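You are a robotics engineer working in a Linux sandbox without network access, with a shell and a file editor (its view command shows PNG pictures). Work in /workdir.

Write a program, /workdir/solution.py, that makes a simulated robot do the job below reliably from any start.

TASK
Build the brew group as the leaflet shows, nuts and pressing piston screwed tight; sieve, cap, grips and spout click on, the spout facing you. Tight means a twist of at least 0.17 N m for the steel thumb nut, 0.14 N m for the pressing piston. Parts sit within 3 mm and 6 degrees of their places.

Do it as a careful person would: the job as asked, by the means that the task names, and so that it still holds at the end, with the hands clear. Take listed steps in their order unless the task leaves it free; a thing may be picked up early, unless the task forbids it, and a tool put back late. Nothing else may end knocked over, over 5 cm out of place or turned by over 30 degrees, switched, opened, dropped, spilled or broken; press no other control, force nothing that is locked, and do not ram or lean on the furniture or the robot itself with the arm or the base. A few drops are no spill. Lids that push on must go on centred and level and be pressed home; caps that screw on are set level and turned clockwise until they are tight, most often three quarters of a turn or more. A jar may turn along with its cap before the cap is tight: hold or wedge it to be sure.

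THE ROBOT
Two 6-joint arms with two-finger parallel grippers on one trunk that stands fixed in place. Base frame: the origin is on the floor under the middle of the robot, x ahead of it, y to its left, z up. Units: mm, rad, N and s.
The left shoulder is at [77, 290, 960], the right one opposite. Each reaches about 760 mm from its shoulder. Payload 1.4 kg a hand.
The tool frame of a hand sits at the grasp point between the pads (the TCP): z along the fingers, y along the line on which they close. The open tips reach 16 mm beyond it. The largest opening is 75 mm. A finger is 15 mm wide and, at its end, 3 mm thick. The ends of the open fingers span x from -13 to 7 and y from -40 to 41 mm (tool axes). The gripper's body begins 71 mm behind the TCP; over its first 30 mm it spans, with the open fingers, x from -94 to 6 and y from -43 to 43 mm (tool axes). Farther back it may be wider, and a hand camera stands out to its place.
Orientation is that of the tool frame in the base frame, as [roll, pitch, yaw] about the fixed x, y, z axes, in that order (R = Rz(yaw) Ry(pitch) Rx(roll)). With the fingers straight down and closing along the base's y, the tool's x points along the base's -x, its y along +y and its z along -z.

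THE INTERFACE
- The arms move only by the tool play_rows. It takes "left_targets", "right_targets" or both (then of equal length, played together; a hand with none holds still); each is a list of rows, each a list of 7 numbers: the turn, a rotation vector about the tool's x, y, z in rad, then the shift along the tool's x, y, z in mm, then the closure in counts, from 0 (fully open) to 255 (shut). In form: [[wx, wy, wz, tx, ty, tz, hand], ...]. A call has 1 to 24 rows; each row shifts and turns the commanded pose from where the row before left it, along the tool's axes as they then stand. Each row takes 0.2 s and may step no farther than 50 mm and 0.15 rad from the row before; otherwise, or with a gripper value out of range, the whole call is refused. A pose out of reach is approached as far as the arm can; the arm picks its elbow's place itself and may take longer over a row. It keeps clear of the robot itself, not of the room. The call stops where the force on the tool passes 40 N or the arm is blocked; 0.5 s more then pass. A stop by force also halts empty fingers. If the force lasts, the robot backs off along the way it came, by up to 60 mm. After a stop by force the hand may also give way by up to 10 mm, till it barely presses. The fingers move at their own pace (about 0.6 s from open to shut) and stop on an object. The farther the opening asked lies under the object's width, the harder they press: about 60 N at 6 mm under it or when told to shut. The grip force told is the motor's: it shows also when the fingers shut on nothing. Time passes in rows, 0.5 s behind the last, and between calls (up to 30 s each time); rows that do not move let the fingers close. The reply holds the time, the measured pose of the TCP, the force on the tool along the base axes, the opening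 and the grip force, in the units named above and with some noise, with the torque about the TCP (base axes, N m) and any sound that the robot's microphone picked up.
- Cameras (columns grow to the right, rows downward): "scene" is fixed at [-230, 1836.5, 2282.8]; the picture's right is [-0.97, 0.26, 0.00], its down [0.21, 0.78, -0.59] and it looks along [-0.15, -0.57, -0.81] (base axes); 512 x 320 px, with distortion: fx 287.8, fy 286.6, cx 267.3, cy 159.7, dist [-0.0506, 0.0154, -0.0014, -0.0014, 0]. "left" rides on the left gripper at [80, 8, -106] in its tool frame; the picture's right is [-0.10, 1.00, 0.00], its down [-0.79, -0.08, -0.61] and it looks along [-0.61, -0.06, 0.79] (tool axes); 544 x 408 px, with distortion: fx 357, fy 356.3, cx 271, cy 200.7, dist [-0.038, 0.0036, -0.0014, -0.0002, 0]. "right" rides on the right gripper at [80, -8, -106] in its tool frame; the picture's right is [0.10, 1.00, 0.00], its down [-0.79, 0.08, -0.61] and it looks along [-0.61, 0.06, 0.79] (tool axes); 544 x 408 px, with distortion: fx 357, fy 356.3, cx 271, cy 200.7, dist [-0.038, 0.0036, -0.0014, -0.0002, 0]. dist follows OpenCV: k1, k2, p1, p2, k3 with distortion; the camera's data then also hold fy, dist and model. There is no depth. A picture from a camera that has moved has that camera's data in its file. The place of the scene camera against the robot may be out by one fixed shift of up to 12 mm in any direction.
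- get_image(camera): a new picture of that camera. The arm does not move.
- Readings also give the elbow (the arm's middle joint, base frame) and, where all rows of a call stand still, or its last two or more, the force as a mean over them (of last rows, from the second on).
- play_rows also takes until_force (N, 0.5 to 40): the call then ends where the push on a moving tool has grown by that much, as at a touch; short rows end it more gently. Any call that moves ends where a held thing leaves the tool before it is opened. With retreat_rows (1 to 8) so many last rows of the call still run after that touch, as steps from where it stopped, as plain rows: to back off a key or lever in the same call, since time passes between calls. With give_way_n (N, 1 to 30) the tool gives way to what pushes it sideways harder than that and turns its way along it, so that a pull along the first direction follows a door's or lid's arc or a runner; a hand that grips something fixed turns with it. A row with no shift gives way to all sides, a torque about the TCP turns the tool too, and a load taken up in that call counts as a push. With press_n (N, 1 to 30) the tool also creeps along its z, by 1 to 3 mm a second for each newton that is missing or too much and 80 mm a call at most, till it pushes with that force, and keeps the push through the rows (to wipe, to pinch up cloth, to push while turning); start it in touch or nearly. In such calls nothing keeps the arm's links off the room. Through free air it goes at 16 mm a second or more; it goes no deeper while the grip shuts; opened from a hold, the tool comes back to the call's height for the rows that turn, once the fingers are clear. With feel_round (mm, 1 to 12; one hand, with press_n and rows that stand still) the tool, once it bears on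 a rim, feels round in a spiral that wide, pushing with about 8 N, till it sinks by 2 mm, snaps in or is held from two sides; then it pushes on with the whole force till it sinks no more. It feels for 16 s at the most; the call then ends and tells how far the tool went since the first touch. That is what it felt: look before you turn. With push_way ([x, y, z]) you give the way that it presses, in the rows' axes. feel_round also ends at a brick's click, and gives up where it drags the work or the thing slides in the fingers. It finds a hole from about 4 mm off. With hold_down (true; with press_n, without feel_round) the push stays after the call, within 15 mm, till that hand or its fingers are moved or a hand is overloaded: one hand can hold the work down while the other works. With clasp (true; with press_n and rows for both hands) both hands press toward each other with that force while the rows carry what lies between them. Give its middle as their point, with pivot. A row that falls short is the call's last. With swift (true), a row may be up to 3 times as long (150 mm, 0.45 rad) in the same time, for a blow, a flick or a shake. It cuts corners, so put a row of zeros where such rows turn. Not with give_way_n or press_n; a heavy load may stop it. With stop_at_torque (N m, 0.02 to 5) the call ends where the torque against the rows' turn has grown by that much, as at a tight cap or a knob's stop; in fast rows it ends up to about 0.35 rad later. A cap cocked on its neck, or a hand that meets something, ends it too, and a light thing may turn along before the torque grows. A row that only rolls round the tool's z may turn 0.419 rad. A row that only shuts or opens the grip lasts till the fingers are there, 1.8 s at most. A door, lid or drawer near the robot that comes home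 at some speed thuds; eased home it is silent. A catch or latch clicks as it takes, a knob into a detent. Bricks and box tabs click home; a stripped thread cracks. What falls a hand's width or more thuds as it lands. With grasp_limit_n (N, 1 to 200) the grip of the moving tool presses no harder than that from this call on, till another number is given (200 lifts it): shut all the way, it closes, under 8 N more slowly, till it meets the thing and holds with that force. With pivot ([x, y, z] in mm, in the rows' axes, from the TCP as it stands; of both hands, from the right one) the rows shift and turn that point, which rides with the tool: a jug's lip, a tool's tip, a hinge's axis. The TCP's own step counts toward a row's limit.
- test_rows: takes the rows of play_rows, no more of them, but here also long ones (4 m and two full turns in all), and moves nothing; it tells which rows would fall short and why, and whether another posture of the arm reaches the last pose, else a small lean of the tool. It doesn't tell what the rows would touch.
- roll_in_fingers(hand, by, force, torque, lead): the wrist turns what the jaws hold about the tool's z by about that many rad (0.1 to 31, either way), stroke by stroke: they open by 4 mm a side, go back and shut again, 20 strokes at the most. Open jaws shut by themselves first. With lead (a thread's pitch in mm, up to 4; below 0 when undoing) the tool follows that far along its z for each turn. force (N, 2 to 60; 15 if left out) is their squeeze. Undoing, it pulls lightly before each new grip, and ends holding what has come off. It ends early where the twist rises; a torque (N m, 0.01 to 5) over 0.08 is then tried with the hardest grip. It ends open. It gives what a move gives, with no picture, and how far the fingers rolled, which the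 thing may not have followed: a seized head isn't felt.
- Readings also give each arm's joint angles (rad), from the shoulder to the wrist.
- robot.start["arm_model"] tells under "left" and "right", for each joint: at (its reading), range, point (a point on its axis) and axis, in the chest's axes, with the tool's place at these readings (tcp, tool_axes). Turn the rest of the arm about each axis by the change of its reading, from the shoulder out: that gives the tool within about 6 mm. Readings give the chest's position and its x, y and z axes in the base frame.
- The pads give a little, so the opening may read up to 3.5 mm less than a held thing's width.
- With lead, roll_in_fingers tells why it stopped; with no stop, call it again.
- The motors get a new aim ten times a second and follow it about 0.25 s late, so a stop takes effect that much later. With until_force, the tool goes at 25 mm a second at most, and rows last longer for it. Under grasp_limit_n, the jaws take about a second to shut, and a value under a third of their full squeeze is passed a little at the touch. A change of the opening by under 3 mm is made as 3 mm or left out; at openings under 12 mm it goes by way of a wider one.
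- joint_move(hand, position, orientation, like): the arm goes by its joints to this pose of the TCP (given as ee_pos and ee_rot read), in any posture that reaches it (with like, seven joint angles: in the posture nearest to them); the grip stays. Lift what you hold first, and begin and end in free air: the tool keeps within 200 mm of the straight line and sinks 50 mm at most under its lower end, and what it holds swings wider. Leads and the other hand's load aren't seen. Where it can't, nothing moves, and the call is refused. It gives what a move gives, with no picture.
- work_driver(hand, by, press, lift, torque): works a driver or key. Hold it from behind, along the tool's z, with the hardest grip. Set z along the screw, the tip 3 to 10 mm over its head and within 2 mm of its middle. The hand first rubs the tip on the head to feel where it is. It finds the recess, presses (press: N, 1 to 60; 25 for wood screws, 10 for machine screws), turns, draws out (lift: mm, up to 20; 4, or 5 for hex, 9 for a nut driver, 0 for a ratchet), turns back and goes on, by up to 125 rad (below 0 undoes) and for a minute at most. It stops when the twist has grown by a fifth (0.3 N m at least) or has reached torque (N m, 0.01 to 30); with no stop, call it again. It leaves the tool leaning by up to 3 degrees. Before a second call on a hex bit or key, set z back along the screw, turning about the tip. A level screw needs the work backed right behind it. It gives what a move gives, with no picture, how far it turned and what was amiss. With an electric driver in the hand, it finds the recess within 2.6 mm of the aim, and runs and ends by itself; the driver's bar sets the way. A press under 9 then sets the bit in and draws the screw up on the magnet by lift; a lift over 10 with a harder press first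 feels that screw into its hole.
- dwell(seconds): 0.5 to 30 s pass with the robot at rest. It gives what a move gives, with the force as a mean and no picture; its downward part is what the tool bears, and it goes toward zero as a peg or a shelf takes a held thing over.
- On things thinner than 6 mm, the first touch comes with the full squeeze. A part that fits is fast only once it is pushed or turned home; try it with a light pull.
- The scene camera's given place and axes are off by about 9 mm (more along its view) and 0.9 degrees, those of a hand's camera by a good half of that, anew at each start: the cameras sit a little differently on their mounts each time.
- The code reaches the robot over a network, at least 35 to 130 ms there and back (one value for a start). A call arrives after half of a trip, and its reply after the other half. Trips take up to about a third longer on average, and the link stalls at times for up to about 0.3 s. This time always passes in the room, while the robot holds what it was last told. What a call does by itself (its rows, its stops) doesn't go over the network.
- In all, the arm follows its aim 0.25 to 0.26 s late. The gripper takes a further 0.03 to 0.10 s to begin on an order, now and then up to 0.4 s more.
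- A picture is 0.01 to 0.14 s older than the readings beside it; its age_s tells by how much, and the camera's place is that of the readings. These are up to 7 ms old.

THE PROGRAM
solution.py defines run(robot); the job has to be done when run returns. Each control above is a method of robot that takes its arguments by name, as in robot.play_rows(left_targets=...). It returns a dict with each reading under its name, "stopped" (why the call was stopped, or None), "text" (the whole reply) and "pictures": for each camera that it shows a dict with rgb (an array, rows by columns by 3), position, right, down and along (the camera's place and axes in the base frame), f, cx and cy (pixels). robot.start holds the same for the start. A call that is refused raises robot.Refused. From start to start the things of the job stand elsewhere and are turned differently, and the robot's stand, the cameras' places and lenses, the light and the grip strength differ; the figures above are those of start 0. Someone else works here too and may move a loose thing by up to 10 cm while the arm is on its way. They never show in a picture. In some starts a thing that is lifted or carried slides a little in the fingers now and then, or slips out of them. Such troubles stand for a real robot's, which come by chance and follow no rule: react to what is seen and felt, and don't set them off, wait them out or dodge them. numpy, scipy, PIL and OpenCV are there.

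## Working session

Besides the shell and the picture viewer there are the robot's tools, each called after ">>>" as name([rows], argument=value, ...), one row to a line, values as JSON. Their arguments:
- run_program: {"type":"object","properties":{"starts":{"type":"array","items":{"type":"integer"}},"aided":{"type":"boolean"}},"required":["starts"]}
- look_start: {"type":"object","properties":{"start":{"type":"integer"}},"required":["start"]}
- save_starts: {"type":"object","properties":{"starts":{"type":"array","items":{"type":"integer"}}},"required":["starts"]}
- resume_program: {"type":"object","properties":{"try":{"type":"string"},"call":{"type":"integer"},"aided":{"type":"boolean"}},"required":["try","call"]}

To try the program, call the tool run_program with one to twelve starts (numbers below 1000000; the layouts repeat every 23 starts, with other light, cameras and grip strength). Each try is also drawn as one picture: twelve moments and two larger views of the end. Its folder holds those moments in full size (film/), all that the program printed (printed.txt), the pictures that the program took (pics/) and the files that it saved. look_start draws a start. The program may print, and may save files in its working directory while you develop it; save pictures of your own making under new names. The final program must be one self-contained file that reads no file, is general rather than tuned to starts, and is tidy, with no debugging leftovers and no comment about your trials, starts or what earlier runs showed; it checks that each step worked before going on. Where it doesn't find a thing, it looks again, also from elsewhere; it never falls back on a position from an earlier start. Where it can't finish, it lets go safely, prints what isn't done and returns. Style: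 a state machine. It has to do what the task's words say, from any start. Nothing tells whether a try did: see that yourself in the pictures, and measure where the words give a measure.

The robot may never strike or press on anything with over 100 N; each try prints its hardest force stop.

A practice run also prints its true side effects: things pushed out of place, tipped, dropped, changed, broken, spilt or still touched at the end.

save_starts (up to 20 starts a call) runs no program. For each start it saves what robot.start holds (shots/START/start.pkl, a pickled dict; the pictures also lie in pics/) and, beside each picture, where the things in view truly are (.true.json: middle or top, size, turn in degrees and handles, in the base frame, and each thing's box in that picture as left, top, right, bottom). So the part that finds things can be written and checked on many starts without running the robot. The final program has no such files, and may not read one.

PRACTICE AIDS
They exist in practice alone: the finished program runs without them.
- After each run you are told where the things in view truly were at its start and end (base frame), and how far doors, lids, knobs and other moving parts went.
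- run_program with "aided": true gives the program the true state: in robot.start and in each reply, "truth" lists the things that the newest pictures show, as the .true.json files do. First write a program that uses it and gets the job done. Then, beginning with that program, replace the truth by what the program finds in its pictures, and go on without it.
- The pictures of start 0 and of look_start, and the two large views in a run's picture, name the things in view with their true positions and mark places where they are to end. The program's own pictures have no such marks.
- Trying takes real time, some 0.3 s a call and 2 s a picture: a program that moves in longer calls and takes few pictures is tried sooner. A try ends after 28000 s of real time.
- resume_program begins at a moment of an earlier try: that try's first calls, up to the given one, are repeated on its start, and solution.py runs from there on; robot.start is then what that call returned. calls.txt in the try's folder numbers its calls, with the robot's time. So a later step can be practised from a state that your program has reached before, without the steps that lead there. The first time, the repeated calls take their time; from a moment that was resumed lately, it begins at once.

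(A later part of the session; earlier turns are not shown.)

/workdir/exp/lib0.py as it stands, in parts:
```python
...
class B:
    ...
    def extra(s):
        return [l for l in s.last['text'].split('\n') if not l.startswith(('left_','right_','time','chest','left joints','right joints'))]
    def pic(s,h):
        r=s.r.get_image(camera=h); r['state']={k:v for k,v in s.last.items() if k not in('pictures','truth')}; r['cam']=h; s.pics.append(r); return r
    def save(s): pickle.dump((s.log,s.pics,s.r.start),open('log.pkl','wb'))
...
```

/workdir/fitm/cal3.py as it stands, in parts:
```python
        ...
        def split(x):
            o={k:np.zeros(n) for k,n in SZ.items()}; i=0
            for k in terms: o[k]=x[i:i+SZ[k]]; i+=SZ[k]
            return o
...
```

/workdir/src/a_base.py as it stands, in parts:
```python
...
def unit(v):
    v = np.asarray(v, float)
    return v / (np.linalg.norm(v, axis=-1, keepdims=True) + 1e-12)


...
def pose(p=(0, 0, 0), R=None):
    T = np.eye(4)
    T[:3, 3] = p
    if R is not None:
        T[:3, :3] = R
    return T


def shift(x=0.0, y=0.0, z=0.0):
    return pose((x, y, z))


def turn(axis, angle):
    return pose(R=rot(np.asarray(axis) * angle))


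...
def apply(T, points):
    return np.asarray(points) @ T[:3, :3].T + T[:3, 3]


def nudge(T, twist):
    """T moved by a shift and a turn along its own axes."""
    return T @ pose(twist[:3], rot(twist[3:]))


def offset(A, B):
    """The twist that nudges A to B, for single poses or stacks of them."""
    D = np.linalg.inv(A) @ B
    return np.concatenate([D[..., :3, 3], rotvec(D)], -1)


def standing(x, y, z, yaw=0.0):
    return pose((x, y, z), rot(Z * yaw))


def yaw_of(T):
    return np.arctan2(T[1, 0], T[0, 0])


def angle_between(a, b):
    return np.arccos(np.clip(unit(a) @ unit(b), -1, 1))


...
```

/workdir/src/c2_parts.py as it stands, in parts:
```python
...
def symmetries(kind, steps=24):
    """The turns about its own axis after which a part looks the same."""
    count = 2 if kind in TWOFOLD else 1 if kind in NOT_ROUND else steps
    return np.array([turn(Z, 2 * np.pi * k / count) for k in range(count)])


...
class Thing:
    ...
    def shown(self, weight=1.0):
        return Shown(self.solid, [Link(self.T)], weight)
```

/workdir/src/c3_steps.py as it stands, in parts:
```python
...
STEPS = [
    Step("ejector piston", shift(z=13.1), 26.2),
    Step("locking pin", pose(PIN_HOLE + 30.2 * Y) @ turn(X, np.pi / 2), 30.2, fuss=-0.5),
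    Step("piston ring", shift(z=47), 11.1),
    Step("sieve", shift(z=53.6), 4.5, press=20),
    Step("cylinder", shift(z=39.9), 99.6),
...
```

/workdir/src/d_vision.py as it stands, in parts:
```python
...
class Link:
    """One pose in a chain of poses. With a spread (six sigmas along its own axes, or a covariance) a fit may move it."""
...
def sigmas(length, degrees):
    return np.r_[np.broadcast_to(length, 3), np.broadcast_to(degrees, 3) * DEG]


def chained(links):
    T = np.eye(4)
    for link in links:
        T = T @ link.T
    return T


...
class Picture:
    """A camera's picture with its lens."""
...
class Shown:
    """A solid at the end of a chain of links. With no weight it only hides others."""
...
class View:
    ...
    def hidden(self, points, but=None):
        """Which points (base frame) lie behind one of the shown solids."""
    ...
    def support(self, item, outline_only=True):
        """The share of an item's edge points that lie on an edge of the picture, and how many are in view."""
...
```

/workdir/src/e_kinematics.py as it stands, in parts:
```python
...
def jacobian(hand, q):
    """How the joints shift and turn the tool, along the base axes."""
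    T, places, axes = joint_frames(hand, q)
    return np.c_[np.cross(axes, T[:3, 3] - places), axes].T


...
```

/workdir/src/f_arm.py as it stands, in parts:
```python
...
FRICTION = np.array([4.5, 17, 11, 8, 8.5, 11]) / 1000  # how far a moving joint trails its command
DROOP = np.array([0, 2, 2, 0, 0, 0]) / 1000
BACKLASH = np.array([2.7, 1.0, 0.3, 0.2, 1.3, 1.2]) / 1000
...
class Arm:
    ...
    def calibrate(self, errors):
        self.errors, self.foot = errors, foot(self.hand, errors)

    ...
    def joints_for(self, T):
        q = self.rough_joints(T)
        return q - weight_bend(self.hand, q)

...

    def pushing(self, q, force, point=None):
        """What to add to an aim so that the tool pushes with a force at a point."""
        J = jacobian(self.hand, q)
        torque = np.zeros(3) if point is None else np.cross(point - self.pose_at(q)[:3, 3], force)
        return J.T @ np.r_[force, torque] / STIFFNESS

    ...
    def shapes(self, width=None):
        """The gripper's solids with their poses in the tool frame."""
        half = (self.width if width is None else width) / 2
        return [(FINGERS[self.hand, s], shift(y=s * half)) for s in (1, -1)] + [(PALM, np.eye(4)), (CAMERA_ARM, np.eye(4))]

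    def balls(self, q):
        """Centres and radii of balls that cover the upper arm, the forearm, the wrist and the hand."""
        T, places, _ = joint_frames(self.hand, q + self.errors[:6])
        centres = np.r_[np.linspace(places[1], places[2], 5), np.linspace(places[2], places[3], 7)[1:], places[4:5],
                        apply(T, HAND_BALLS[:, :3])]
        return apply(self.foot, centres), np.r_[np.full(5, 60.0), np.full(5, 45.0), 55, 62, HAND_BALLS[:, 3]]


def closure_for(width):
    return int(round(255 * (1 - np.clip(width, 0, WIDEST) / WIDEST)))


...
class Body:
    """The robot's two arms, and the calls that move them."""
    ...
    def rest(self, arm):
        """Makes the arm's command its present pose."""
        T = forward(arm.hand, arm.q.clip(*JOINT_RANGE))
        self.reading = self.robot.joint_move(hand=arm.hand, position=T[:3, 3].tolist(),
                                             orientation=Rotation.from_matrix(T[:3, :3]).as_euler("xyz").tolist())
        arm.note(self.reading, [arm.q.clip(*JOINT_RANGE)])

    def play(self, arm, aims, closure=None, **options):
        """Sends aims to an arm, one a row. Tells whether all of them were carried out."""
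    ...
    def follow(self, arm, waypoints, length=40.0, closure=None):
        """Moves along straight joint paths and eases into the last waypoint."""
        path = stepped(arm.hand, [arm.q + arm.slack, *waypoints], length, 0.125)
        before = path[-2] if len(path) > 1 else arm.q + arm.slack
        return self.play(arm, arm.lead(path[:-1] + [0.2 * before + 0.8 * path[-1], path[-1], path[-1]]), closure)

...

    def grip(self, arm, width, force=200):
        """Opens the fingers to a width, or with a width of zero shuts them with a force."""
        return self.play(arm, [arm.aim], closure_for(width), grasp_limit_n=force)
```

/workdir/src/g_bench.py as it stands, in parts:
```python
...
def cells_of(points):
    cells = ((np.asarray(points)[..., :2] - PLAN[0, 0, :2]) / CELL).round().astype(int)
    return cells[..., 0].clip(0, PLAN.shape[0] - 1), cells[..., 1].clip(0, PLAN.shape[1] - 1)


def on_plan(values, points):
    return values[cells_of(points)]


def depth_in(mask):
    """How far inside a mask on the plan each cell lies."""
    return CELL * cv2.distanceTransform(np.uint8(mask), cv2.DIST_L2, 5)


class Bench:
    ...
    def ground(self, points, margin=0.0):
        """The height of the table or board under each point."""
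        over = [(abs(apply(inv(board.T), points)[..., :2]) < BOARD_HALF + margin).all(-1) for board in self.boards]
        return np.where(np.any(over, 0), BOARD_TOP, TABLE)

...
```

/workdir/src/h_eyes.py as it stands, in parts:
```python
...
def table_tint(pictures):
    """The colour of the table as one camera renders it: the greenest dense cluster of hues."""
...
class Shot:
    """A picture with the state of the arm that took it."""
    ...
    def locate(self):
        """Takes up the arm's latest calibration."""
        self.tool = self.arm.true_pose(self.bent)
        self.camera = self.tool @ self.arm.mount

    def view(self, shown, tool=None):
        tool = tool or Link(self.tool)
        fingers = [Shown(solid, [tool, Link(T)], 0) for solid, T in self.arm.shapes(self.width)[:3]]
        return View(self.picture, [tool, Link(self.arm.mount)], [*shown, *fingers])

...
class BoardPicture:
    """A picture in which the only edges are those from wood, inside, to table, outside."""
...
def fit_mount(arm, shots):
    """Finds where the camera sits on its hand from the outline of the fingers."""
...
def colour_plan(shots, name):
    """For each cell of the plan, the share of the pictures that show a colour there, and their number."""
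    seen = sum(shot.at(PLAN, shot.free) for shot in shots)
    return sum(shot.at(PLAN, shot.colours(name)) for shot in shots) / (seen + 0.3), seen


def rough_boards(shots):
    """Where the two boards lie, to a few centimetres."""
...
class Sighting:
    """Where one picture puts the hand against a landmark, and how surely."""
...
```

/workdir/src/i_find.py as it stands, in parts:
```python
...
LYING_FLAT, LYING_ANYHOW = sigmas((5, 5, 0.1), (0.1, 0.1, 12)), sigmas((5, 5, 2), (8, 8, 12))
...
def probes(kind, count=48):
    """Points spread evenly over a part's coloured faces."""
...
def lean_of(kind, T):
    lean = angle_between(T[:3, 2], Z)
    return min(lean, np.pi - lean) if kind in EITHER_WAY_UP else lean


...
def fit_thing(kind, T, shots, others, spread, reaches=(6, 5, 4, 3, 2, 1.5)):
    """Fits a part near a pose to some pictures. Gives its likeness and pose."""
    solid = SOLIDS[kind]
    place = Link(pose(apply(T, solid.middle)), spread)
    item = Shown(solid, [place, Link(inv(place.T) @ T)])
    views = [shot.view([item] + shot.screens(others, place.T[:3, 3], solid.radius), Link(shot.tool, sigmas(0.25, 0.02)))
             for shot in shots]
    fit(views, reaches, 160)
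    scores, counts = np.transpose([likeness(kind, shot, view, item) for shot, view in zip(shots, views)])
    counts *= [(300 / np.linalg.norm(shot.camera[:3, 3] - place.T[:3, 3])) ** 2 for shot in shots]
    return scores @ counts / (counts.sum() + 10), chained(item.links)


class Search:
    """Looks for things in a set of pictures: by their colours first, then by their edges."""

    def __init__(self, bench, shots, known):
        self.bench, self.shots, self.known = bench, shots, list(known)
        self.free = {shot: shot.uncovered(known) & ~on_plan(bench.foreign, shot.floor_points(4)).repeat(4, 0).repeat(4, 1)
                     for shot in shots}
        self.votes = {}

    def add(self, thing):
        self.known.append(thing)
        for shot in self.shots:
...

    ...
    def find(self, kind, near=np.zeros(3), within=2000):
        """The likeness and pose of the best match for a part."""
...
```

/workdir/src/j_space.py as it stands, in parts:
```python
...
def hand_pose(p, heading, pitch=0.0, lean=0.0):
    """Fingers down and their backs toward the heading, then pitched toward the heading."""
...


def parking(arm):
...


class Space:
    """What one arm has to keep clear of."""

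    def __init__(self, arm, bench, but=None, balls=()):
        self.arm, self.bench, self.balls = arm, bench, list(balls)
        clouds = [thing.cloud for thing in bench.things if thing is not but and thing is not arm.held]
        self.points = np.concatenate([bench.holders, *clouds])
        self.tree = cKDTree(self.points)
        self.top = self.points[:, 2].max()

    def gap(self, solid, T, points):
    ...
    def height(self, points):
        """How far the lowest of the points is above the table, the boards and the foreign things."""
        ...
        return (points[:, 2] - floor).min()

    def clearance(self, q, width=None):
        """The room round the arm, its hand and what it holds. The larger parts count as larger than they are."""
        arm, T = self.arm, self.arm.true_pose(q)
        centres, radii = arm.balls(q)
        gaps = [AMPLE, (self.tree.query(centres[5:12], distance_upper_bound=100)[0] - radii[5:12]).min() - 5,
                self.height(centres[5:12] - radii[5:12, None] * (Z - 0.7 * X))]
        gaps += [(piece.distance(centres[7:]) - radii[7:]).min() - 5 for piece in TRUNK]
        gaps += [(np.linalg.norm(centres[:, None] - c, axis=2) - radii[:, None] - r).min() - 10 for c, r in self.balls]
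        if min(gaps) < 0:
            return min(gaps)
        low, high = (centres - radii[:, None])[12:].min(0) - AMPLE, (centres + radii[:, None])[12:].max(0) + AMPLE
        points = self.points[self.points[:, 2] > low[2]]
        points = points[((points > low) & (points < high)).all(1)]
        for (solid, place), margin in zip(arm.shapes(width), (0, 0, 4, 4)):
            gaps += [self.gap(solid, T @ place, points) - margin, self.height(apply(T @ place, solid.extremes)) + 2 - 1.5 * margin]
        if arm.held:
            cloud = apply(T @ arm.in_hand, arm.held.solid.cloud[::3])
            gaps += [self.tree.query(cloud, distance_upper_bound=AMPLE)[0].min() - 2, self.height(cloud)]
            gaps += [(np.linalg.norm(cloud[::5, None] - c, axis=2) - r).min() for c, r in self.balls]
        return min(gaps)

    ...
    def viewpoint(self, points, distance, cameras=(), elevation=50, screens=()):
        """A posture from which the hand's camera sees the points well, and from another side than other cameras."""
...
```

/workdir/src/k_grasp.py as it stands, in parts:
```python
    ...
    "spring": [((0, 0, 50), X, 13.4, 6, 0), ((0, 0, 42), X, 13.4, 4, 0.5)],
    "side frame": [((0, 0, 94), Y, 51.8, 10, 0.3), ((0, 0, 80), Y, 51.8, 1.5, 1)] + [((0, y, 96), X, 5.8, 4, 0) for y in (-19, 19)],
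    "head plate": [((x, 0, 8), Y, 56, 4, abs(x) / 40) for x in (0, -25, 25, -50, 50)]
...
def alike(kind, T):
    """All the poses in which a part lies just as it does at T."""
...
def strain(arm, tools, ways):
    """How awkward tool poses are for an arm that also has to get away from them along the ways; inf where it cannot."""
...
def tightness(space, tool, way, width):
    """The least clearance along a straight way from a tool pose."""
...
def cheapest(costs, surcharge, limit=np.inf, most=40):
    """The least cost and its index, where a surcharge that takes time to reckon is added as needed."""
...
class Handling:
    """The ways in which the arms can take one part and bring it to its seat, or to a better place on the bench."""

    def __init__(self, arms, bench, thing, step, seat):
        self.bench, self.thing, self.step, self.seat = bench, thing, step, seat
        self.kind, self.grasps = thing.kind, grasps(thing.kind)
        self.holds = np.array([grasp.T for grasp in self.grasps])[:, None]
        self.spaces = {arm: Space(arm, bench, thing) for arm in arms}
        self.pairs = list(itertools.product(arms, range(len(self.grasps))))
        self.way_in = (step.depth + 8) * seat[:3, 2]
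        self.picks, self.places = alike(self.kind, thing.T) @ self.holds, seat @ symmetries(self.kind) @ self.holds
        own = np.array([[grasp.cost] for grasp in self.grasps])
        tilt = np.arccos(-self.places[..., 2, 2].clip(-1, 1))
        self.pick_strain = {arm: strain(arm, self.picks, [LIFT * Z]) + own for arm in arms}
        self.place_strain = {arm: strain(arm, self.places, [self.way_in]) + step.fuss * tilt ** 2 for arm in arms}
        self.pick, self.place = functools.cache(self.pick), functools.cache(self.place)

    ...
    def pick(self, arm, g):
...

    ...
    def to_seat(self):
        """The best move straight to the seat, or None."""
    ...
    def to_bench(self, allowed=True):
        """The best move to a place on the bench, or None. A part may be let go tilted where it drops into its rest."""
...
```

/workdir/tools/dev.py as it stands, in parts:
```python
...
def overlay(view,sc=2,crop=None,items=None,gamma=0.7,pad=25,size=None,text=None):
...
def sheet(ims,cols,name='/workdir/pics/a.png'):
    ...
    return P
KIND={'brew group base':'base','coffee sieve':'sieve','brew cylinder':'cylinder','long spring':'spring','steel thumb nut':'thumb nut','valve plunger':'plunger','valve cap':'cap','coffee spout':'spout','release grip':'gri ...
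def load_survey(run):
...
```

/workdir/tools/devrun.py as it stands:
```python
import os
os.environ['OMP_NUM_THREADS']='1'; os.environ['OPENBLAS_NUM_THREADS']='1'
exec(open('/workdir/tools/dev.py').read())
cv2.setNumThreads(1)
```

```bash
cd /workdir && python3 - <<'E'
p='src/j_space.py'; s=open(p).read()
s=s.replace("""    def __init__(self, arm, bench, but=None, balls=()):
        self.arm, self.bench, self.balls = arm, bench, list(balls)
""","""    def __init__(self, arm, bench, but=None, balls=(), graze=2.0):
        \"\"\"Balls cover the other arm. The fingertips may graze the floor by some millimetres: the arm yields.\"\"\"
        self.arm, self.bench, self.balls, self.graze = arm, bench, list(balls), graze
""").replace("        self.top = self.points[:, 2].max()\n","")
s=s.replace("""        for (solid, place), margin in zip(arm.shapes(width), (0, 0, 4, 4)):
            gaps += [self.gap(solid, T @ place, points) - margin, self.height(apply(T @ place, solid.extremes)) + 2 - 1.5 * margin]
""","""        for (solid, place), margin, graze in zip(arm.shapes(width), (0, 0, 4, 4), (self.graze, self.graze, -4, -4)):
            gaps += [self.gap(solid, T @ place, points) - margin, self.height(apply(T @ place, solid.extremes)) + graze]
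""")
open(p,'w').write(s)
p='src/k_grasp.py'; s=open(p).read()
s=s.replace("""    def __init__(self, arms, bench, thing, step, seat):
""","""    def __init__(self, arms, bench, thing, step, seat, bold=False):
        \"\"\"Bold picks may be a little askew, and may come down on a board's edge.\"\"\"
""").replace("Space(arm, bench, thing) for","Space(arm, bench, thing, graze=9 if bold else 2) for")
s=s.replace("""        self.picks, self.places = alike(self.kind, thing.T) @ self.holds, seat @ symmetries(self.kind) @ self.holds
""","""        askew = [pose(thing.middle) @ turn(Z, yaw * DEG) @ pose(-thing.middle) for yaw in ((0, -12, 12) if bold else (0,))]
        self.picks = np.concatenate([T @ alike(self.kind, thing.T) for T in askew]) @ self.holds
        self.places = seat @ symmetries(self.kind) @ self.holds
""")
open(p,'w').write(s)
p='src/c3_steps.py'; s=open(p).read()
s=s.replace("LIFT = ","""HOSTS = {"piston ring": "ejector piston", "sieve": "ejector piston", "pressing piston": "head plate",
         "plunger": "pressing piston", "cap": "plunger", "spout": "cap", "grip": "head plate"}
LIFT = """)
open(p,'w').write(s)
p='src/f_arm.py'; s=open(p).read()
s=s.replace('''    def grip(self''','''    def correct(self, arm, target):
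        """Takes out most of a small error with all joints."""
        goal = arm.joints_for(target)
        miss, ahead = goal - arm.q - arm.slack, arm.aim + DROOP - arm.q
        onward = miss * ahead > 0.5 * abs(miss) * FRICTION
        aim = np.where(onward, arm.aim + miss, goal + np.sign(miss) * (0.9 * FRICTION + BACKLASH) - DROOP)
        self.play(arm, [np.where(abs(miss) > 0.0015, aim, arm.q - DROOP)])

    def settle(self, arm, target, point, axis=Z, within=0.5, short=(-1.0, 1.0), tries=8):
        """Brings a point of the tool over its target, short of it along an axis by so much. Gives the error left.

        The joints land a little off at random, so the wrist is trimmed again and again while friction holds the rest.
        """
        for attempt in range(tries + 1):
            miss = apply(target, point) - apply(arm.tool, point)
            joints, J = arm.fine_joints(point, axis)
            steps = np.linalg.solve(J, miss)
            ahead, error = -miss @ axis, np.linalg.norm(miss - J[:, 0] * (miss @ axis) / (J[:, 0] @ axis))
            level = short[0] - 0.15 * attempt < ahead < short[1] + 0.15 * attempt
            if attempt == tries or level and error < within * (1 + 0.1 * attempt):
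                return error
            if level and error < 4:
                aims = np.tile(arm.q - DROOP, (4, 1))
                aims[:, joints[1:]] += steps[1:] + np.outer([2, 2, -1, -1], FRICTION[joints[1:]])
                aims[:, joints[1:]] += (arm.slack - BACKLASH)[joints[1:]]
                self.play(arm, aims)
            else:
                self.correct(arm, pose(np.mean(short) * axis) @ target)

    def look(self, arm):
        return Shot(Picture(self.robot.get_image(camera=arm.hand)["pictures"][arm.hand]), arm)

    def grip(self''')
s=s.replace('''    def pushing(''','''    def fine_joints(self, point, axis):
        """The joint that best moves a point of the tool along an axis, two that trim it sideways, and their levers."""
        J = jacobian(self.hand, self.q + self.errors[:6])
        J = J[:3] + np.cross(J[3:].T, self.tool[:3, :3] @ point).T
        options = [[1, 3, 4], [1, 2, 4], [3, 1, 4], [2, 1, 4]]
        worth = [abs(unit(J[:, o[0]]) @ axis * np.linalg.det(unit(J[:, o].T))) * (0.6 if 2 in o else 1) for o in options]
        joints = options[np.argmax(worth)]
        return joints, J[:, joints]

    def pushing(''')
open(p,'w').write(s)
p='src/i_find.py'; s=open(p).read()
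s=s.replace('''class Search:''','''def label_contrast(T, shots):
    """How much print the pictures show where the base, in this pose, has its label."""
    points = apply(T, list(itertools.product(np.arange(-80, -12.0), (-55, -53, -51, -49), [10.4])))
    contrasts = []
    for shot in shots:
        seen = (shot.at(points, shot.free) > 0) & ~shot.view([Thing("base", T).shown()]).hidden(points)
        if seen.mean() > 0.4:
            grey = shot.at(points[seen], shot.picture.smooth).mean(1)
            contrasts.append(np.ptp(np.percentile(grey, (20, 80))) / grey.mean())
    return np.median(contrasts) if contrasts else 0.1


def refit_base(T, shots, others, turns=(0,), moves=((0, 0),)):
    """Likeness and pose of the base near a pose."""
    return max((fit_thing("base", shift(*move) @ T @ turn(Z, yaw * DEG), shots, others, LYING_FLAT, (14, 12, 9, 7, 5, 3, 2, 1.5))
                for yaw in turns for move in moves), key=first)


class Search:''')
open(p,'w').write(s)
E
cat > src/l_drag.py <<'E'
# ---------------------------------------------------------------- sliding the base by its rods

FRICTION_ARM = 58.0  # the mean lever of the friction under the base
BASE_RIM = np.array([(x, y, 0) for x in np.linspace(-92, 92, 9) for y in np.linspace(-62, 62, 7) if abs(x) == 92 or abs(y) == 62])


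def dragged(T, side, pull):
    """Where the base comes to when one of its rods is pulled a straight way."""
    for _ in range(4):
        turned = side * ROD_X * (pull @ T[:3, 1]) / (ROD_X ** 2 + FRICTION_ARM ** 2)
        T = pose(pull / 4) @ T @ shift(side * ROD_X) @ turn(Z, turned / 4) @ shift(-side * ROD_X)
    return T


def base_error(T, goal, room):
    twist = offset(goal, T)
    crowding = (16 - on_plan(room, apply(T, BASE_RIM))).clip(0)
    return np.linalg.norm(twist * [1, 1, 0, 0, 0, 130]) + 0.3 * crowding.max() ** 2 + 0.5 * crowding.sum()


def pulls(T, goal, side, room, count=2):
    """A few pulls at one rod that bring the base nearer to its goal, and the poses after each."""
    found = []
    for _ in range(count):
        options = [length * np.array([np.cos(a), np.sin(a), 0]) for length in (42, 28, 17, 9, 4) for a in np.arange(0, 360, 15) * DEG]
        pull = min(options, key=lambda pull: base_error(dragged(T, side, pull), goal, room))
        if not found or base_error(dragged(T, side, pull), goal, room) < base_error(T, goal, room) - 3:
            T = dragged(T, side, pull)
            found.append((pull, T))
    return found


def rod_grasp(arms, bench, base, side, way):
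    """The cost, arm and tool pose for holding a rod all along some pulls."""
    start, spaces, moved = base.T, [], np.zeros(3)
    for pull, T in [(0, start)] + way:
        base.T, moved = T, moved + pull
        spaces.append((pose(moved), {arm: Space(arm, bench) for arm in arms}))
    base.T = start
    options = list(itertools.product((62, 72, 84), range(-90, 91, 15), (35, 45, 55)))
    tools = np.array([hand_pose(apply(start, (side * ROD_X, 0, z)), heading * DEG, pitch * DEG) @ shift(3, 0, -5) for z, heading, pitch in options])
    costs = np.concatenate([strain(arm, tools, [moved, 30 * Z]) + np.array(options)[:, 0] / 30 for arm in arms])

    def surcharge(k):
        arm, tool = arms[k // len(tools)], tools[k % len(tools)]
        gap = min(tightness(space[arm], move @ tool, -LIFT * tool[:3, 2], 36) for move, space in spaces)
        return 0.15 * max(12 - gap, 0) if gap > 3 else np.inf

    cost, k = cheapest(costs, surcharge, most=120)
    return None if k is None else (cost, arms[k // len(tools)], tools[k % len(tools)])


E
cat > src/m_worker.py <<'E'
# ---------------------------------------------------------------- skills: moving, looking, taking and fitting

SURVEY = {  # x, y, z, heading, pitch, lean
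    "left": ((270, 540, 970, -40, 5, -5), (310, 480, 940, -20, 10, -15), (410, 550, 940, -50, 15, 5),
             (470, 370, 940, 90, 10, 0), (500, 410, 1000, -40, 15, 10), (440, 330, 940, -40, 15, -10),
             (310, 310, 940, -40, 15, -15), (500, 120, 940, -30, 15, -15), (400, 20, 940, -70, 15, 0)),
    "right": ((300, -440, 940, 50, 5, 10), (370, -420, 940, 30, 10, 15), (490, -370, 940, 90, -30, 0),
              (520, -280, 970, 30, 15, 0), (420, -240, 940, -40, 10, 0), (310, -260, 940, 30, 15, 15),
              (420, -280, 940, 50, 15, 10), (450, -120, 940, 90, 5, 0), (360, 50, 940, 40, 15, 15))}
FOUND = 0.42  # the likeness from which a match counts
IN_FINGERS = sigmas((1.0, 0.2, 1.0), (1.0, 3.0, 1.0))
PLAY = sigmas(0.15, 0.2)
PAD = shift(z=10)


class Trouble(Exception):
    """A step did not go as planned."""


class Worker:
    def __init__(self, robot):
        self.body = Body(robot)
        self.arms = list(self.body.arms.values())
        self.bench, self.base, self.built = None, None, {}

    # -- moving

    def space(self, arm, but=None):
        other = self.body.other(arm)
        return Space(arm, self.bench, but, [other.balls(other.q)])

    def travel(self, arm, goal, width=None):
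        """Takes an arm to a posture on a free way; the other arm makes room if it has to."""
        if width is not None and abs(width - arm.width) > 3 and self.space(arm).clearance(arm.q, width) > 8:
            self.body.grip(arm, width)
        way = self.space(arm).path(goal)
        if way is None and not self.parked(self.body.other(arm)) and not np.allclose(goal, parking(arm)):
            self.park(self.body.other(arm))
            way = self.space(arm).path(goal)
        if way is None:
            raise Trouble("no free way for the %s arm" % arm.hand)
        if not self.body.follow(arm, way, 25 if len(way) > 1 else 35) or abs(arm.q - goal).max() > 0.06:
            raise Trouble("the %s arm was held up" % arm.hand)
        if width is not None and abs(width - arm.width) > 3:
            self.body.grip(arm, width)

    def parked(self, arm):
        return abs(arm.q - parking(arm)).max() < 0.1

    def park(self, arm):
        if not self.parked(arm):
            self.travel(arm, parking(arm))

    # -- looking

    def survey(self):
        """Pictures of the whole bench from well above it."""
        shots = []
        for arm in self.arms:
            for k, (*place, heading, pitch, lean) in enumerate(SURVEY[arm.hand]):
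                goal = arm.joints_for(hand_pose(place, heading * DEG, pitch * DEG, lean * DEG)).clip(*JOINT_RANGE)
                if not self.bench:
                    self.body.follow(arm, [goal], closure=closure_for((75, 45)[k] if k < 2 else 14))
                elif self.space(arm).clearance(goal) > 12:
                    self.travel(arm, goal, 14)
                shots.append(self.body.look(arm))
            self.park(arm) if self.bench else self.body.follow(arm, [parking(arm)])
        return shots

    def take_stock(self):
        """Calibrates the cameras and arms on the boards and the base. Gives the survey's pictures."""
        for arm in self.arms:
            self.body.rest(arm)
            self.body.follow(arm, [parking(arm)])
        shots = self.survey()

        def adjust(sightings):
            calibrate(self.arms, [sighting for sighting in sightings if sighting.count > 20])
            for shot in shots:
                shot.locate()

        for arm in self.arms:
            own = [shot for shot in shots if shot.arm is arm]
            fit_mount(arm, own[:2] + own[4::2])
            arm.tint = table_tint([shot.picture for shot in own])
        adjust([])
        boards = rough_boards(shots)
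        for reach in (50, 25, 10):
            adjust([Sighting(shot, board, [], (reach, reach), BoardPicture(shot)) for shot in shots for board in boards])
        landmarks = boards
        for reaches in ((5, 4, 3, 2), (4, 3, 2, 1.5), (3, 2, 1.5, 1.5)):
            sightings = [Sighting(shot, thing, landmarks[2:], reaches) for shot in shots for thing in landmarks]
            adjust([sighting for sighting in sightings if sighting.support > 0.35])
            self.bench = Bench(boards, *colour_plan(shots, "table"))
            self.base = self.base or Thing("base", self.find_base(shots))
            landmarks = boards + [self.base]
        self.bench.things = [self.base]
        return shots

    def find_base(self, shots, near=np.zeros(3), within=2000):
        score, T = Search(self.bench, shots, self.loose).find("base", near, within)
        if score < 0.3:
            raise Trouble("the base was not found")
        return max(T, T @ turn(Z, np.pi), key=lambda option: label_contrast(option, shots))

    @property
    def loose(self):
        return [thing for thing in self.bench.things if thing is not self.base and thing not in self.built]

    def find_parts(self, shots, steps):
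        """Finds the parts for some steps anew."""
        self.bench.things = [self.base, *self.built]
        search = Search(self.bench, shots, self.bench.things)
        for kind in sorted((step.kind for step in steps), key=list(PAINT).index):
            score, T = search.find(kind)
            if score > 0.28:
                self.bench.things.append(Thing(kind, T))
                search.add(self.bench.things[-1])
            trace_thing(kind, score, T)

    def view_of(self, thing, distance, arms, shots=(), elevation=55):
        """A picture of a thing from another side than the given ones."""
        points, cameras = apply(thing.T, probes(thing.kind)), [shot.camera for shot in shots]
        screens = [other.shown() for other in self.bench.things if other is not thing and np.linalg.norm(other.middle - thing.middle) < 220]
        options = []
        for arm in arms:
            other = self.body.other(arm)
            hand = [Shown(solid, [Link(other.tool @ T)]) for solid, T in other.shapes()] if len(arms) == 1 else []
            space = self.space(arm) if hand else Space(arm, self.bench)
            cost, goal = space.viewpoint(points, distance, cameras, elevation, screens + hand)
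            options.append((cost + 0.25 * self.parked(arm) + np.linalg.norm(SHOULDERS[arm.hand] - thing.middle) / 2000, arm, goal))
        _, arm, goal = min(options, key=first)
        if goal is None:
            raise Trouble("no view of the " + thing.kind)
        self.travel(arm, goal, WIDEST)
        return self.body.look(arm)

    def inspect(self, thing):
        """Takes a close look at a loose part from two sides, or more if it is not where it was."""
        shots, others = [], [other for other in self.bench.things if other is not thing]
        for extra in (0, 0, 120, 0, 120):
            shots = shots[-3:] + [self.view_of(thing, 160 + 1.2 * thing.solid.radius + extra, self.arms, shots[-2:])]
            if len(shots) > 1:
                score, T = Search(self.bench, shots, others).find(thing.kind, thing.middle, 60 if len(shots) == 2 else 160)
                trace_thing(thing.kind, score, T, shots)
                if score > 0.3:
                    moved = np.linalg.norm(apply(T, thing.solid.middle) - thing.middle)
                    thing.T = T
                    if score > FOUND and moved < 30:
                        return True
        return False

    def move_build(self, T):
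        for thing in [*self.built, self.base]:
            thing.T = T @ inv(self.base.T) @ thing.T

    def measure(self, shots, holder=None, free=None, reaches=(7, 5, 4, 3, 2, 1.5)):
        """Fits the build, the hands and a held part to pictures that were all taken as things now stand.

        Gives the likeness of each thing, and for each arm the change from its own reckoning to the fit.
        """
        stand = Link(self.base.T, sigmas((0.5, 0.5, 0.02), (0.01, 0.01, 0.3)))
        tools = {arm: Link(arm.tool, sigmas(0.4, 0.08)) for arm in self.arms}
        items = {self.base: Shown(self.base.solid, [stand])}
        for thing in self.built:
            spread = sigmas(2, 4) if thing is free else PLAY
            items[thing] = Shown(thing.solid, [stand, Link(inv(stand.T) @ thing.T, spread)])
        if holder:
            items[holder.held] = Shown(holder.held.solid, [tools[holder], Link(PAD, IN_FINGERS), Link(inv(PAD) @ holder.in_hand)])
        views = []
        for shot in shots:
            other = self.body.other(shot.arm)
            hand = [Shown(solid, [tools[other], Link(T)], 0) for solid, T in other.shapes()]
            views.append(shot.view([*items.values(), *hand], tools[shot.arm]))
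        fit(views, reaches, 300)
        scores = {}
        for thing, item in items.items():
            thing.T = chained(item.links)
            shares, counts = np.transpose([view.support(item) for view in views])
            scores[thing] = shares @ counts / (counts.sum() + 3)
        if holder:
            holder.in_hand = chained(items[holder.held].links[1:])
        trace_views(views, items[holder.held if holder else free or self.base])
        return scores, {arm: tools[arm].T @ inv(arm.tool) for arm in self.arms}

    # -- the base

    def look_at_base(self):
        shots = []
        for _ in range(3):
            shots.append(self.view_of(self.base, 270, self.arms, shots))
            score, T = refit_base(self.base.T, shots, self.loose, (0, -9, 9, -20, 20))
            if score < FOUND and len(shots) > 1:
                score, T = refit_base(self.find_base(shots, self.base.middle, 200), shots, self.loose)
            trace_thing("base", score, T)
            if score > FOUND:
                return self.move_build(T)
        raise Trouble("the base was not found")

    def drag_base(self, goal):
        """Takes the base by a rod, bears half its weight and slides it some way toward its goal."""
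        taken = (self.bench.ground(PLAN) > TABLE) | (self.bench.room == 0)
        for thing in self.loose:
            taken[cells_of(thing.cloud)] = True
        room, options = depth_in(~taken) - depth_in(taken), []
        for side in (1, -1):
            way = pulls(self.base.T, goal, side, room)
            for part in (way, way[:1]):
                if found := rod_grasp(self.arms, self.bench, self.base, side, part):
                    options.append((base_error(part[-1][1], goal, room) + found[0], part, *found[1:]))
                    break
        if not options:
            raise Trouble("no hold on the base")
        _, way, arm, tool = min(options, key=first)
        self.park(self.body.other(arm))
        self.travel(arm, arm.joints_for(tool @ shift(z=-LIFT)), 36)
        self.body.line(arm, tool)
        self.body.grip(arm, 0)
        for pull, after in way if 4 < arm.width < 10 else ():
            start, force = arm.tool, 11 * unit(pull) + 10 * Z
            shares = np.r_[0, 0, 0, np.linspace(0, 1, 12), np.ones(5)]
            efforts = np.r_[0.25, 0.5, 0.75, np.ones(13), 0.75, 0.5, 0.25, 0]
            path = [arm.joints_for(pose(share * pull) @ start) for share in shares]
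            self.body.play(arm, [q + arm.pushing(q, effort * force) - DROOP for q, effort in zip(path, efforts)])
            self.move_build(pose((arm.tool[:3, 3] - start[:3, 3] - pull) * [1, 1, 0]) @ after)
            trace('  drag', arm.hand, pull, arm.tool[:3, 3] - start[:3, 3], self.base.T[:2, 3], yaw_of(self.base.T) / DEG)
        self.body.play(arm, [arm.q - DROOP])
        self.body.grip(arm, 36)
        self.body.line(arm, arm.tool @ shift(z=-LIFT))

    # -- taking and putting down

    def take(self, thing, move):
        """Picks a part up. Tells whether it was there."""
        arm, body = move.arm, self.body
        self.park(body.other(arm))
        self.travel(arm, arm.joints_for(shift(z=LIFT) @ move.pick), move.opening)
        others, shot = [other for other in self.bench.things if other is not thing], body.look(arm)
        score, T = fit_thing(thing.kind, thing.T, [shot], others, sigmas((5, 5, 0.1), (0.1, 0.1, 2)))
        miss = apply(T, thing.solid.middle) - thing.middle
        trace('  take', thing.kind, arm.hand, score, miss)
        if score < 0.3 or np.linalg.norm(miss) > 5:
            return False
        tool = pose(miss) @ move.pick
        body.line(arm, shift(z=16) @ tool)
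        body.correct(arm, shift(z=14) @ tool)
        body.line(arm, shift(z=1) @ tool, 5)
        error = body.settle(arm, tool, PAD[:3, 3], within=1.2, tries=4)
        body.grip(arm, 0, SQUEEZE.get(thing.kind, 200))
        slip = offset(arm.tool, tool)
        trace('  shut', arm.width, move.grasp.width, error, slip * [1, 1, 1, 57, 57, 57])
        arm.held, arm.in_hand = thing, nudge(np.eye(4), slip * [1, 0, 1, 0, 1, 0]) @ inv(move.grasp.T)
        if not -4.5 < arm.width - move.grasp.width < 1.5:
            self.let_go(arm, move.opening)
            return False
        body.line(arm, shift(z=LIFT) @ arm.tool)
        thing.T = arm.tool @ arm.in_hand
        return True

    def let_go(self, arm, width, up=LIFT):
        self.body.play(arm, [arm.q - DROOP])
        self.body.grip(arm, width)
        if arm.held:
            arm.held.T, arm.held = arm.tool @ arm.in_hand, None
        self.body.line(arm, shift(z=up) @ arm.tool, 10)

    def put_down(self, move):
        arm, thing = move.arm, move.arm.held
        tool = move.goal @ move.grasp.T
        cloud = apply(tool @ arm.in_hand, thing.solid.extremes)
        tool = shift(z=(self.bench.ground(cloud) - cloud[:, 2]).max()) @ tool
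        self.travel(arm, arm.joints_for(shift(z=LIFT) @ tool))
        self.body.line(arm, shift(z=3) @ tool, 10)
        self.body.settle(arm, tool, PAD[:3, 3], within=3, short=(-1.5, 0.3), tries=3)
        self.let_go(arm, min(move.grasp.width + 16, WIDEST))

    # -- fitting

    def seat_of(self, step):
        """Where a step's part belongs, given how the part that takes it stands."""
        for thing, earlier in self.built.items():
            if thing.kind == HOSTS.get(step.kind):
                return thing.T @ inv(earlier.seat) @ step.seat
        return self.base.T @ step.seat

    def present(self, arm, step, spin):
        """Brings the held part over its seat, and the other hand's camera to see both."""
        thing, other = arm.held, self.body.other(arm)
        tool = self.seat_of(step) @ shift(z=step.depth + 8) @ spin @ inv(arm.in_hand)
        self.travel(arm, arm.joints_for(shift(z=12) @ tool))
        self.body.line(arm, tool, 6)
        thing.T = arm.tool @ arm.in_hand
        own = self.body.look(arm)
        return [own, self.view_of(thing, 190 + thing.solid.radius / 2, [other], [own], 25)]

    def enter(self, arm, entry):
        """Sets the held part against the mouth of its seat and works it in. Tells how deep it went."""
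        axis, point, tool = entry[:3, 2], arm.in_hand[:3, 3], entry @ inv(arm.in_hand)
        self.body.correct(arm, pose(2.2 * axis) @ tool)
        error = self.body.settle(arm, tool, point, axis, 0.45, (1.0, 3.2))
        joints, J = arm.fine_joints(point, axis)
        at, start = apply(arm.tool, point), arm.q - DROOP
        lever = -J[:, 0] @ axis
        advance = np.eye(6)[joints[0]] * (((at - entry[:3, 3]) @ axis + 5) / lever + np.sign(lever) * FRICTION)
        before = offset(entry, arm.tool @ arm.in_hand)
        self.body.play(arm, [start + share * advance for share in (0.4, 0.55, 0.7, 0.85, 1)])
        after = offset(entry, arm.tool @ arm.in_hand)
        trace('  enter', error, before * [1, 1, 1, 57, 57, 57], after * [1, 1, 1, 57, 57, 57])
        return -after[2]


E
cat > src/n_job.py <<'E'
# ---------------------------------------------------------------- the job, as a state machine

SQUEEZE = {"piston ring": 10}


class Job:
    """Each state is a method that gives the name of the next one."""

    def __init__(self, robot):
        self.worker, self.steps = Worker(robot), list(STEPS)
        self.state, self.thing, self.move, self.stand = "survey", None, None, None

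    def run(self):
        while self.state:
            trace_state(self)
            self.state = getattr(self, self.state)()

    def survey(self):
        worker = self.worker
        worker.find_parts(worker.take_stock(), self.steps)
        row = cells_of([372, 0])[0]
        room = np.minimum(depth_in(worker.bench.ground(PLAN) == TABLE), worker.bench.room + 35)
        middle = np.mean([board.T[1, 3] for board in worker.bench.boards])
        self.stand = standing(372, middle - np.clip(middle, -15, 15), TABLE, -np.pi / 2)
        return "clear_way"

    def handling(self, thing, bold=False):
        step = next(step for step in self.steps if step.kind == thing.kind)
        return Handling(self.worker.arms, self.worker.bench, thing, step, self.stand @ step.seat, bold)

    def lane(self, points):
        """How far points are from the way of the base to its stand."""
        line = np.linspace(self.worker.base.T[:2, 3], self.stand[:2, 3], 12)
        return np.linalg.norm(points[..., None, :2] - line, axis=-1).min(-1)

    def clear_way(self):
        worker = self.worker
        for thing in worker.loose:
            cloud = thing.cloud
            if (self.lane(cloud) < np.where(worker.bench.ground(cloud) > TABLE, 0, 145)).any():
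                worker.inspect(thing)
                allowed = self.lane(PLAN) > 190 + thing.solid.radius
                move = self.handling(thing).to_bench(allowed) or self.handling(thing, True).to_bench(allowed)
                if worker.take(thing, move):
                    worker.put_down(move)
                return "clear_way"
        return "place_base"

    def place_base(self):
        worker = self.worker
        worker.look_at_base()
        if (abs(offset(self.stand, worker.base.T)) < [14, 10, 9, 1, 1, 2.5 * DEG]).all():
            self.stand = worker.base.T
            return "choose"
        worker.drag_base(self.stand)
        return "place_base"

    def choose(self):
        if not self.steps:
            return None
        self.thing = min((thing for thing in self.worker.loose if thing.kind == self.steps[0].kind),
                         key=lambda thing: np.linalg.norm(thing.middle - self.stand[:3, 3]))
        return "fetch"

    def fetch(self):
        worker, thing = self.worker, self.thing
        worker.inspect(thing)
        handling = self.handling(thing)
        direct = self.move = handling.to_seat()
        if direct is None or direct.cost > 3:
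            detour = handling.to_bench() or self.handling(thing, True).to_bench()
            if direct is None or detour and detour.cost + 1 < direct.cost:
                self.move = detour
        trace_move(self.move, self.move is direct)
        if not worker.take(thing, self.move):
            return "fetch"
        if self.move is direct:
            return "fit"
        worker.put_down(self.move)
        return "fetch"

    def fit(self):
        worker, step, arm = self.worker, self.steps[0], self.move.arm
        spin = inv(self.stand @ step.seat) @ self.move.goal
        scores, changes = worker.measure(worker.present(arm, step, spin), arm)
        trace('  scores', np.array(list(scores.values())), offset(inv(arm.in_hand), self.move.grasp.T) * [1, 1, 1, 57, 57, 57])
        worker.enter(arm, inv(changes[arm]) @ worker.seat_of(step) @ shift(z=step.depth) @ spin)
        worker.measure([worker.body.look(a) for a in worker.arms], arm)
        trace('  seen', offset(worker.seat_of(step) @ shift(z=step.depth) @ spin, arm.held.T))
        return None


E
cat > src/z_dev.py <<'E'
# development hooks (stripped by the build)
import pickle, sys, time, os, json, traceback
VERBOSE = 1
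np.set_printoptions(legacy='1.25')
class DEV: calls = 0; truth = []; pics = 0; stop = None; time = 0
def trace(*a, level=1):
    if level <= VERBOSE: print('%4d' % DEV.calls, *[np.round(x, 2).tolist() if isinstance(x, (np.ndarray, float, np.floating)) else x for x in a], flush=True)
def trace_call(arm, r):
    extra = [l for l in r['text'].split('\n') if l and not l.startswith(('left_', 'right_', 'time', 'chest', 'left joints', 'right joints'))]
    if extra or r['stopped']: trace('   !', arm.hand, r['time'], r['stopped'], str(extra)[:330])
def true_of(kind, middle):
    c = [t for t in DEV.truth if KIND.get(t['name'], t['name']) == kind]
    if not c: return 'no truth'
    t = min(c, key=lambda t: np.linalg.norm(middle - t['centre'])); return f"off {(middle - t['centre']).round(1).tolist()} true yaw {t['yaw']} tilt {t['tilt']}"
def trace_thing(kind, score, T, shots=()):
    if T is None: return trace('  found', kind, 'NONE')
    th = Thing(kind, T); trace('  found', kind, score, th.middle.round(), 'yaw', round(yaw_of(T) / DEG), 'lean', round(lean_of(kind, T) / DEG), true_of(kind, th.middle))
    if shots: it = th.shown(); trace_views([s.view([it]) for s in shots], it)
def trace_views(views, item):
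    try: sheet([overlay(v, crop=item, pad=45, size=420, text=str(DEV.calls)) for v in views], len(views), 'v%04d.jpg' % DEV.calls)
    except Exception as e: trace('no overlay', e)
def trace_move(m, direct):
    trace('  plan', 'NONE' if m is None else f"{'seat' if direct else 'bench'} {m.cost:.1f} {m.arm.hand} pick{angle_between(m.pick[:3,2],-Z)/DEG:.0f} put{angle_between((m.goal@m.grasp.T)[:3,2],-Z)/DEG:.0f} w{m.grasp.width:.0f}+{m.opening-m.grasp.width:.0f} {m.goal[:3,3].round()}")
class Halt(BaseException): pass
def trace_state(job):
    b = job.worker.body; robot, reading = b.robot, b.reading; b.robot = None; b.reading = {k: v for k, v in reading.items() if k != 'pictures'}; b.sounds = ''
    blob = pickle.dumps(job); b.robot = robot
    import zlib; open('ck%04d.pkl' % DEV.calls, 'wb').write(zlib.compress(blob, 1))
    trace('==', job.state, job.steps[0].kind if job.steps else '', f'cpu {time.process_time():.0f} wall {time.time() - DEV.t0:.0f} pics {DEV.pics} t {DEV.time:.0f}')
    if DEV.stop and DEV.stop(job): raise Halt()
class Counted:
    def __init__(self, robot): self._r = robot
    def __getattr__(self, name):
        f = getattr(self._r, name)
        if not callable(f) or name == 'Refused': return f
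        def call(**kw):
            r = f(**kw); DEV.calls += 1; DEV.time = r.get('time', DEV.time)
            if name == 'get_image':
                DEV.pics += 1; new = r.get('truth') or []
                for t in new:
                    old = [o for o in DEV.truth if o['name'] == t['name'] and not any(o is n for n in new)]
                    twin = t['name'] in ('long spring', 'side frame', 'steel thumb nut', 'release grip')
                    DEV.truth = [o for o in DEV.truth if not (any(o is x for x in old) and (not twin or np.linalg.norm(np.subtract(o['centre'], t['centre'])) < 25))] + [t]
            return r
        return call
def dev_run(robot, stop=None, hook=None):
    sys.stdout = open('out.txt', 'w', buffering=1); DEV.t0 = time.time(); DEV.stop = stop
    import types, zlib; m = sys.modules.setdefault(Job.__module__, types.ModuleType('x'))
    for k, v in list(globals().items()):
        if isinstance(v, type) and not hasattr(m, k): setattr(m, k, v)
    Thing.__getstate__ = lambda s: {k: v for k, v in s.__dict__.items() if k != 'solid'}
    Thing.__setstate__ = lambda s, d: s.__dict__.update(d, solid=SOLIDS[d['kind']])
    if robot.start.get('time', 1) > 0:
        run, call = open('/workdir/resume.txt').read().split(); DEV.calls = int(call)
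        job = pickle.loads(zlib.decompress(open('/workdir/runs/%s/ck%04d.pkl' % (run, DEV.calls), 'rb').read())); job.worker.body.robot = Counted(robot)
        job.steps = STEPS[len(STEPS) - len(job.steps):]
    else: job = Job(Counted(robot))
    try: (hook or Job.run)(job)
    except Halt: pass
    except Exception: traceback.print_exc(file=sys.stdout)
E
cat > solution.py <<'E'
exec(open('/workdir/tools/devrun.py').read())
def run(robot): dev_run(robot)
E
python3 -c "exec(open('/workdir/tools/devrun.py').read())"
```

```text
(no output)
```

>>> run_program(starts=[1,4], aided=true)

```text
start 1: the program ran to its end; ended at 1187 s after 762 calls; force stops 0; side effects: bg piston is still touched; picture: runs/015_start1/film.png
truly, at the start (base frame, mm): brew group base middle [570.0, 60.0, 810.0], turned -83.0 degrees; ejector piston middle [414.0, 240.0, 770.0], turned 176.0 degrees; locking pin middle [346.0, 317.0, 755.0], turned 102.0 degrees; piston ring middle [369.0, 368.0, 758.0], turned -91.0 degrees; brew cylinder middle [488.0, 246.0, 770.0], turned 91.0 degrees; long spring middle [459.0, 362.0, 777.0], turned -91.0 degrees; side frame middle [564.0, 356.0, 801.0], turned -91.0 degrees; long spring middle [460.0, 422.0, 777.0], turned -91.0 degrees; side frame middle [563.0, 266.0, 801.0], turned -91.0 degrees; head plate middle [626.0, -251.0, 759.0], turned -103.0 degrees; valve plunger middle [516.0, -364.0, 763.0], turned 3.0 degrees; coffee sieve middle [370.0, 438.0, 758.0], turned -91.0 degrees; steel thumb nut middle [535.0, -172.0, 755.0], turned -14.0 degrees; steel thumb nut middle [557.0, -112.0, 755.0], turned -163.0 degrees; pressing piston middle [509.0, -309.0, 778.0], turned -23.0 degrees; valve cap middle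 [401.0, -51.0, 752.0], turned 144.0 degrees
truly, at the end (base frame, mm): brew group base middle [380.0, 32.0, 810.0], turned -88.0 degrees; ejector piston middle [380.0, 33.0, 796.0], turned 108.0 degrees; locking pin middle [346.0, 317.0, 755.0], turned 102.0 degrees; piston ring middle [369.0, 367.0, 758.0], turned -91.0 degrees; brew cylinder middle [488.0, 246.0, 770.0], turned 91.0 degrees; long spring middle [459.0, 362.0, 777.0], turned -91.0 degrees; side frame middle [564.0, 356.0, 801.0], turned -91.0 degrees; long spring middle [460.0, 422.0, 777.0], turned -91.0 degrees; side frame middle [563.0, 266.0, 801.0], turned -91.0 degrees; head plate middle [626.0, -251.0, 759.0], turned -103.0 degrees; valve plunger middle [516.0, -364.0, 763.0], turned 3.0 degrees; coffee sieve middle [370.0, 437.0, 758.0], turned -91.0 degrees; steel thumb nut middle [535.0, -172.0, 755.0], turned -14.0 degrees; steel thumb nut middle [557.0, -112.0, 755.0], turned -163.0 degrees; pressing piston middle [509.0, -309.0, 778.0], turned -23.0 degrees; valve cap middle [377.0, -221.0, 760.0], turned 126.0 degrees

start 4: the program ran to its end; ended at 210 s after 95 calls; force stops 0; side effects: none; picture: runs/015_start4/film.png
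truly, at the start (base frame, mm): brew group base middle [500.0, 126.0, 810.0], turned 166.0 degrees; ejector piston middle [336.0, 258.0, 770.0], turned 15.0 degrees; locking pin middle [381.0, 345.0, 755.0], turned -92.0 degrees; piston ring middle [373.0, 410.0, 758.0], turned -92.0 degrees; brew cylinder middle [484.0, 310.0, 770.0], turned -78.0 degrees; long spring middle [463.0, 402.0, 777.0], turned -92.0 degrees; side frame middle [567.0, 394.0, 801.0], turned -92.0 degrees; long spring middle [464.0, 462.0, 777.0], turned -92.0 degrees; side frame middle [565.0, 304.0, 801.0], turned -92.0 degrees; head plate middle [583.0, -81.0, 761.0], turned 178.0 degrees; valve plunger middle [406.0, -239.0, 763.0], turned 42.0 degrees; coffee sieve middle [375.0, 480.0, 758.0], turned -92.0 degrees; steel thumb nut middle [481.0, -109.0, 755.0], turned -90.0 degrees; steel thumb nut middle [494.0, -170.0, 755.0], turned 0.0 degrees; valve cap middle [432.0, -184.0, 760.0], turned 27.0 degrees; release grip middle [363.0, -199.0, 755.0], turned 11.0 degrees
truly, at the end (base frame, mm): brew group base middle [390.0, 135.0, 810.0], turned 162.0 degrees; ejector piston middle [336.0, 258.0, 770.0], turned 15.0 degrees; locking pin middle [381.0, 345.0, 755.0], turned -92.0 degrees; brew cylinder middle [484.0, 310.0, 770.0], turned -78.0 degrees; long spring middle [463.0, 402.0, 777.0], turned -92.0 degrees; side frame middle [567.0, 394.0, 801.0], turned -92.0 degrees; long spring middle [464.0, 462.0, 777.0], turned -92.0 degrees; side frame middle [565.0, 304.0, 801.0], turned -92.0 degrees; head plate middle [583.0, -81.0, 761.0], turned 178.0 degrees; coffee sieve middle [375.0, 480.0, 758.0], turned -92.0 degrees; steel thumb nut middle [481.0, -109.0, 755.0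], turned -90.0 degrees; steel thumb nut middle [494.0, -170.0, 755.0], turned 0.0 degrees; pressing piston middle [571.0, -270.0, 778.0], turned -109.0 degrees; valve cap middle [432.0, -184.0, 760.0], turned 27.0 degrees; coffee spout middle [500.0, -296.0, 757.0], turned -87.0 degrees; release grip middle [371.0, -136.0, 755.0], turned -161.0 degrees
```

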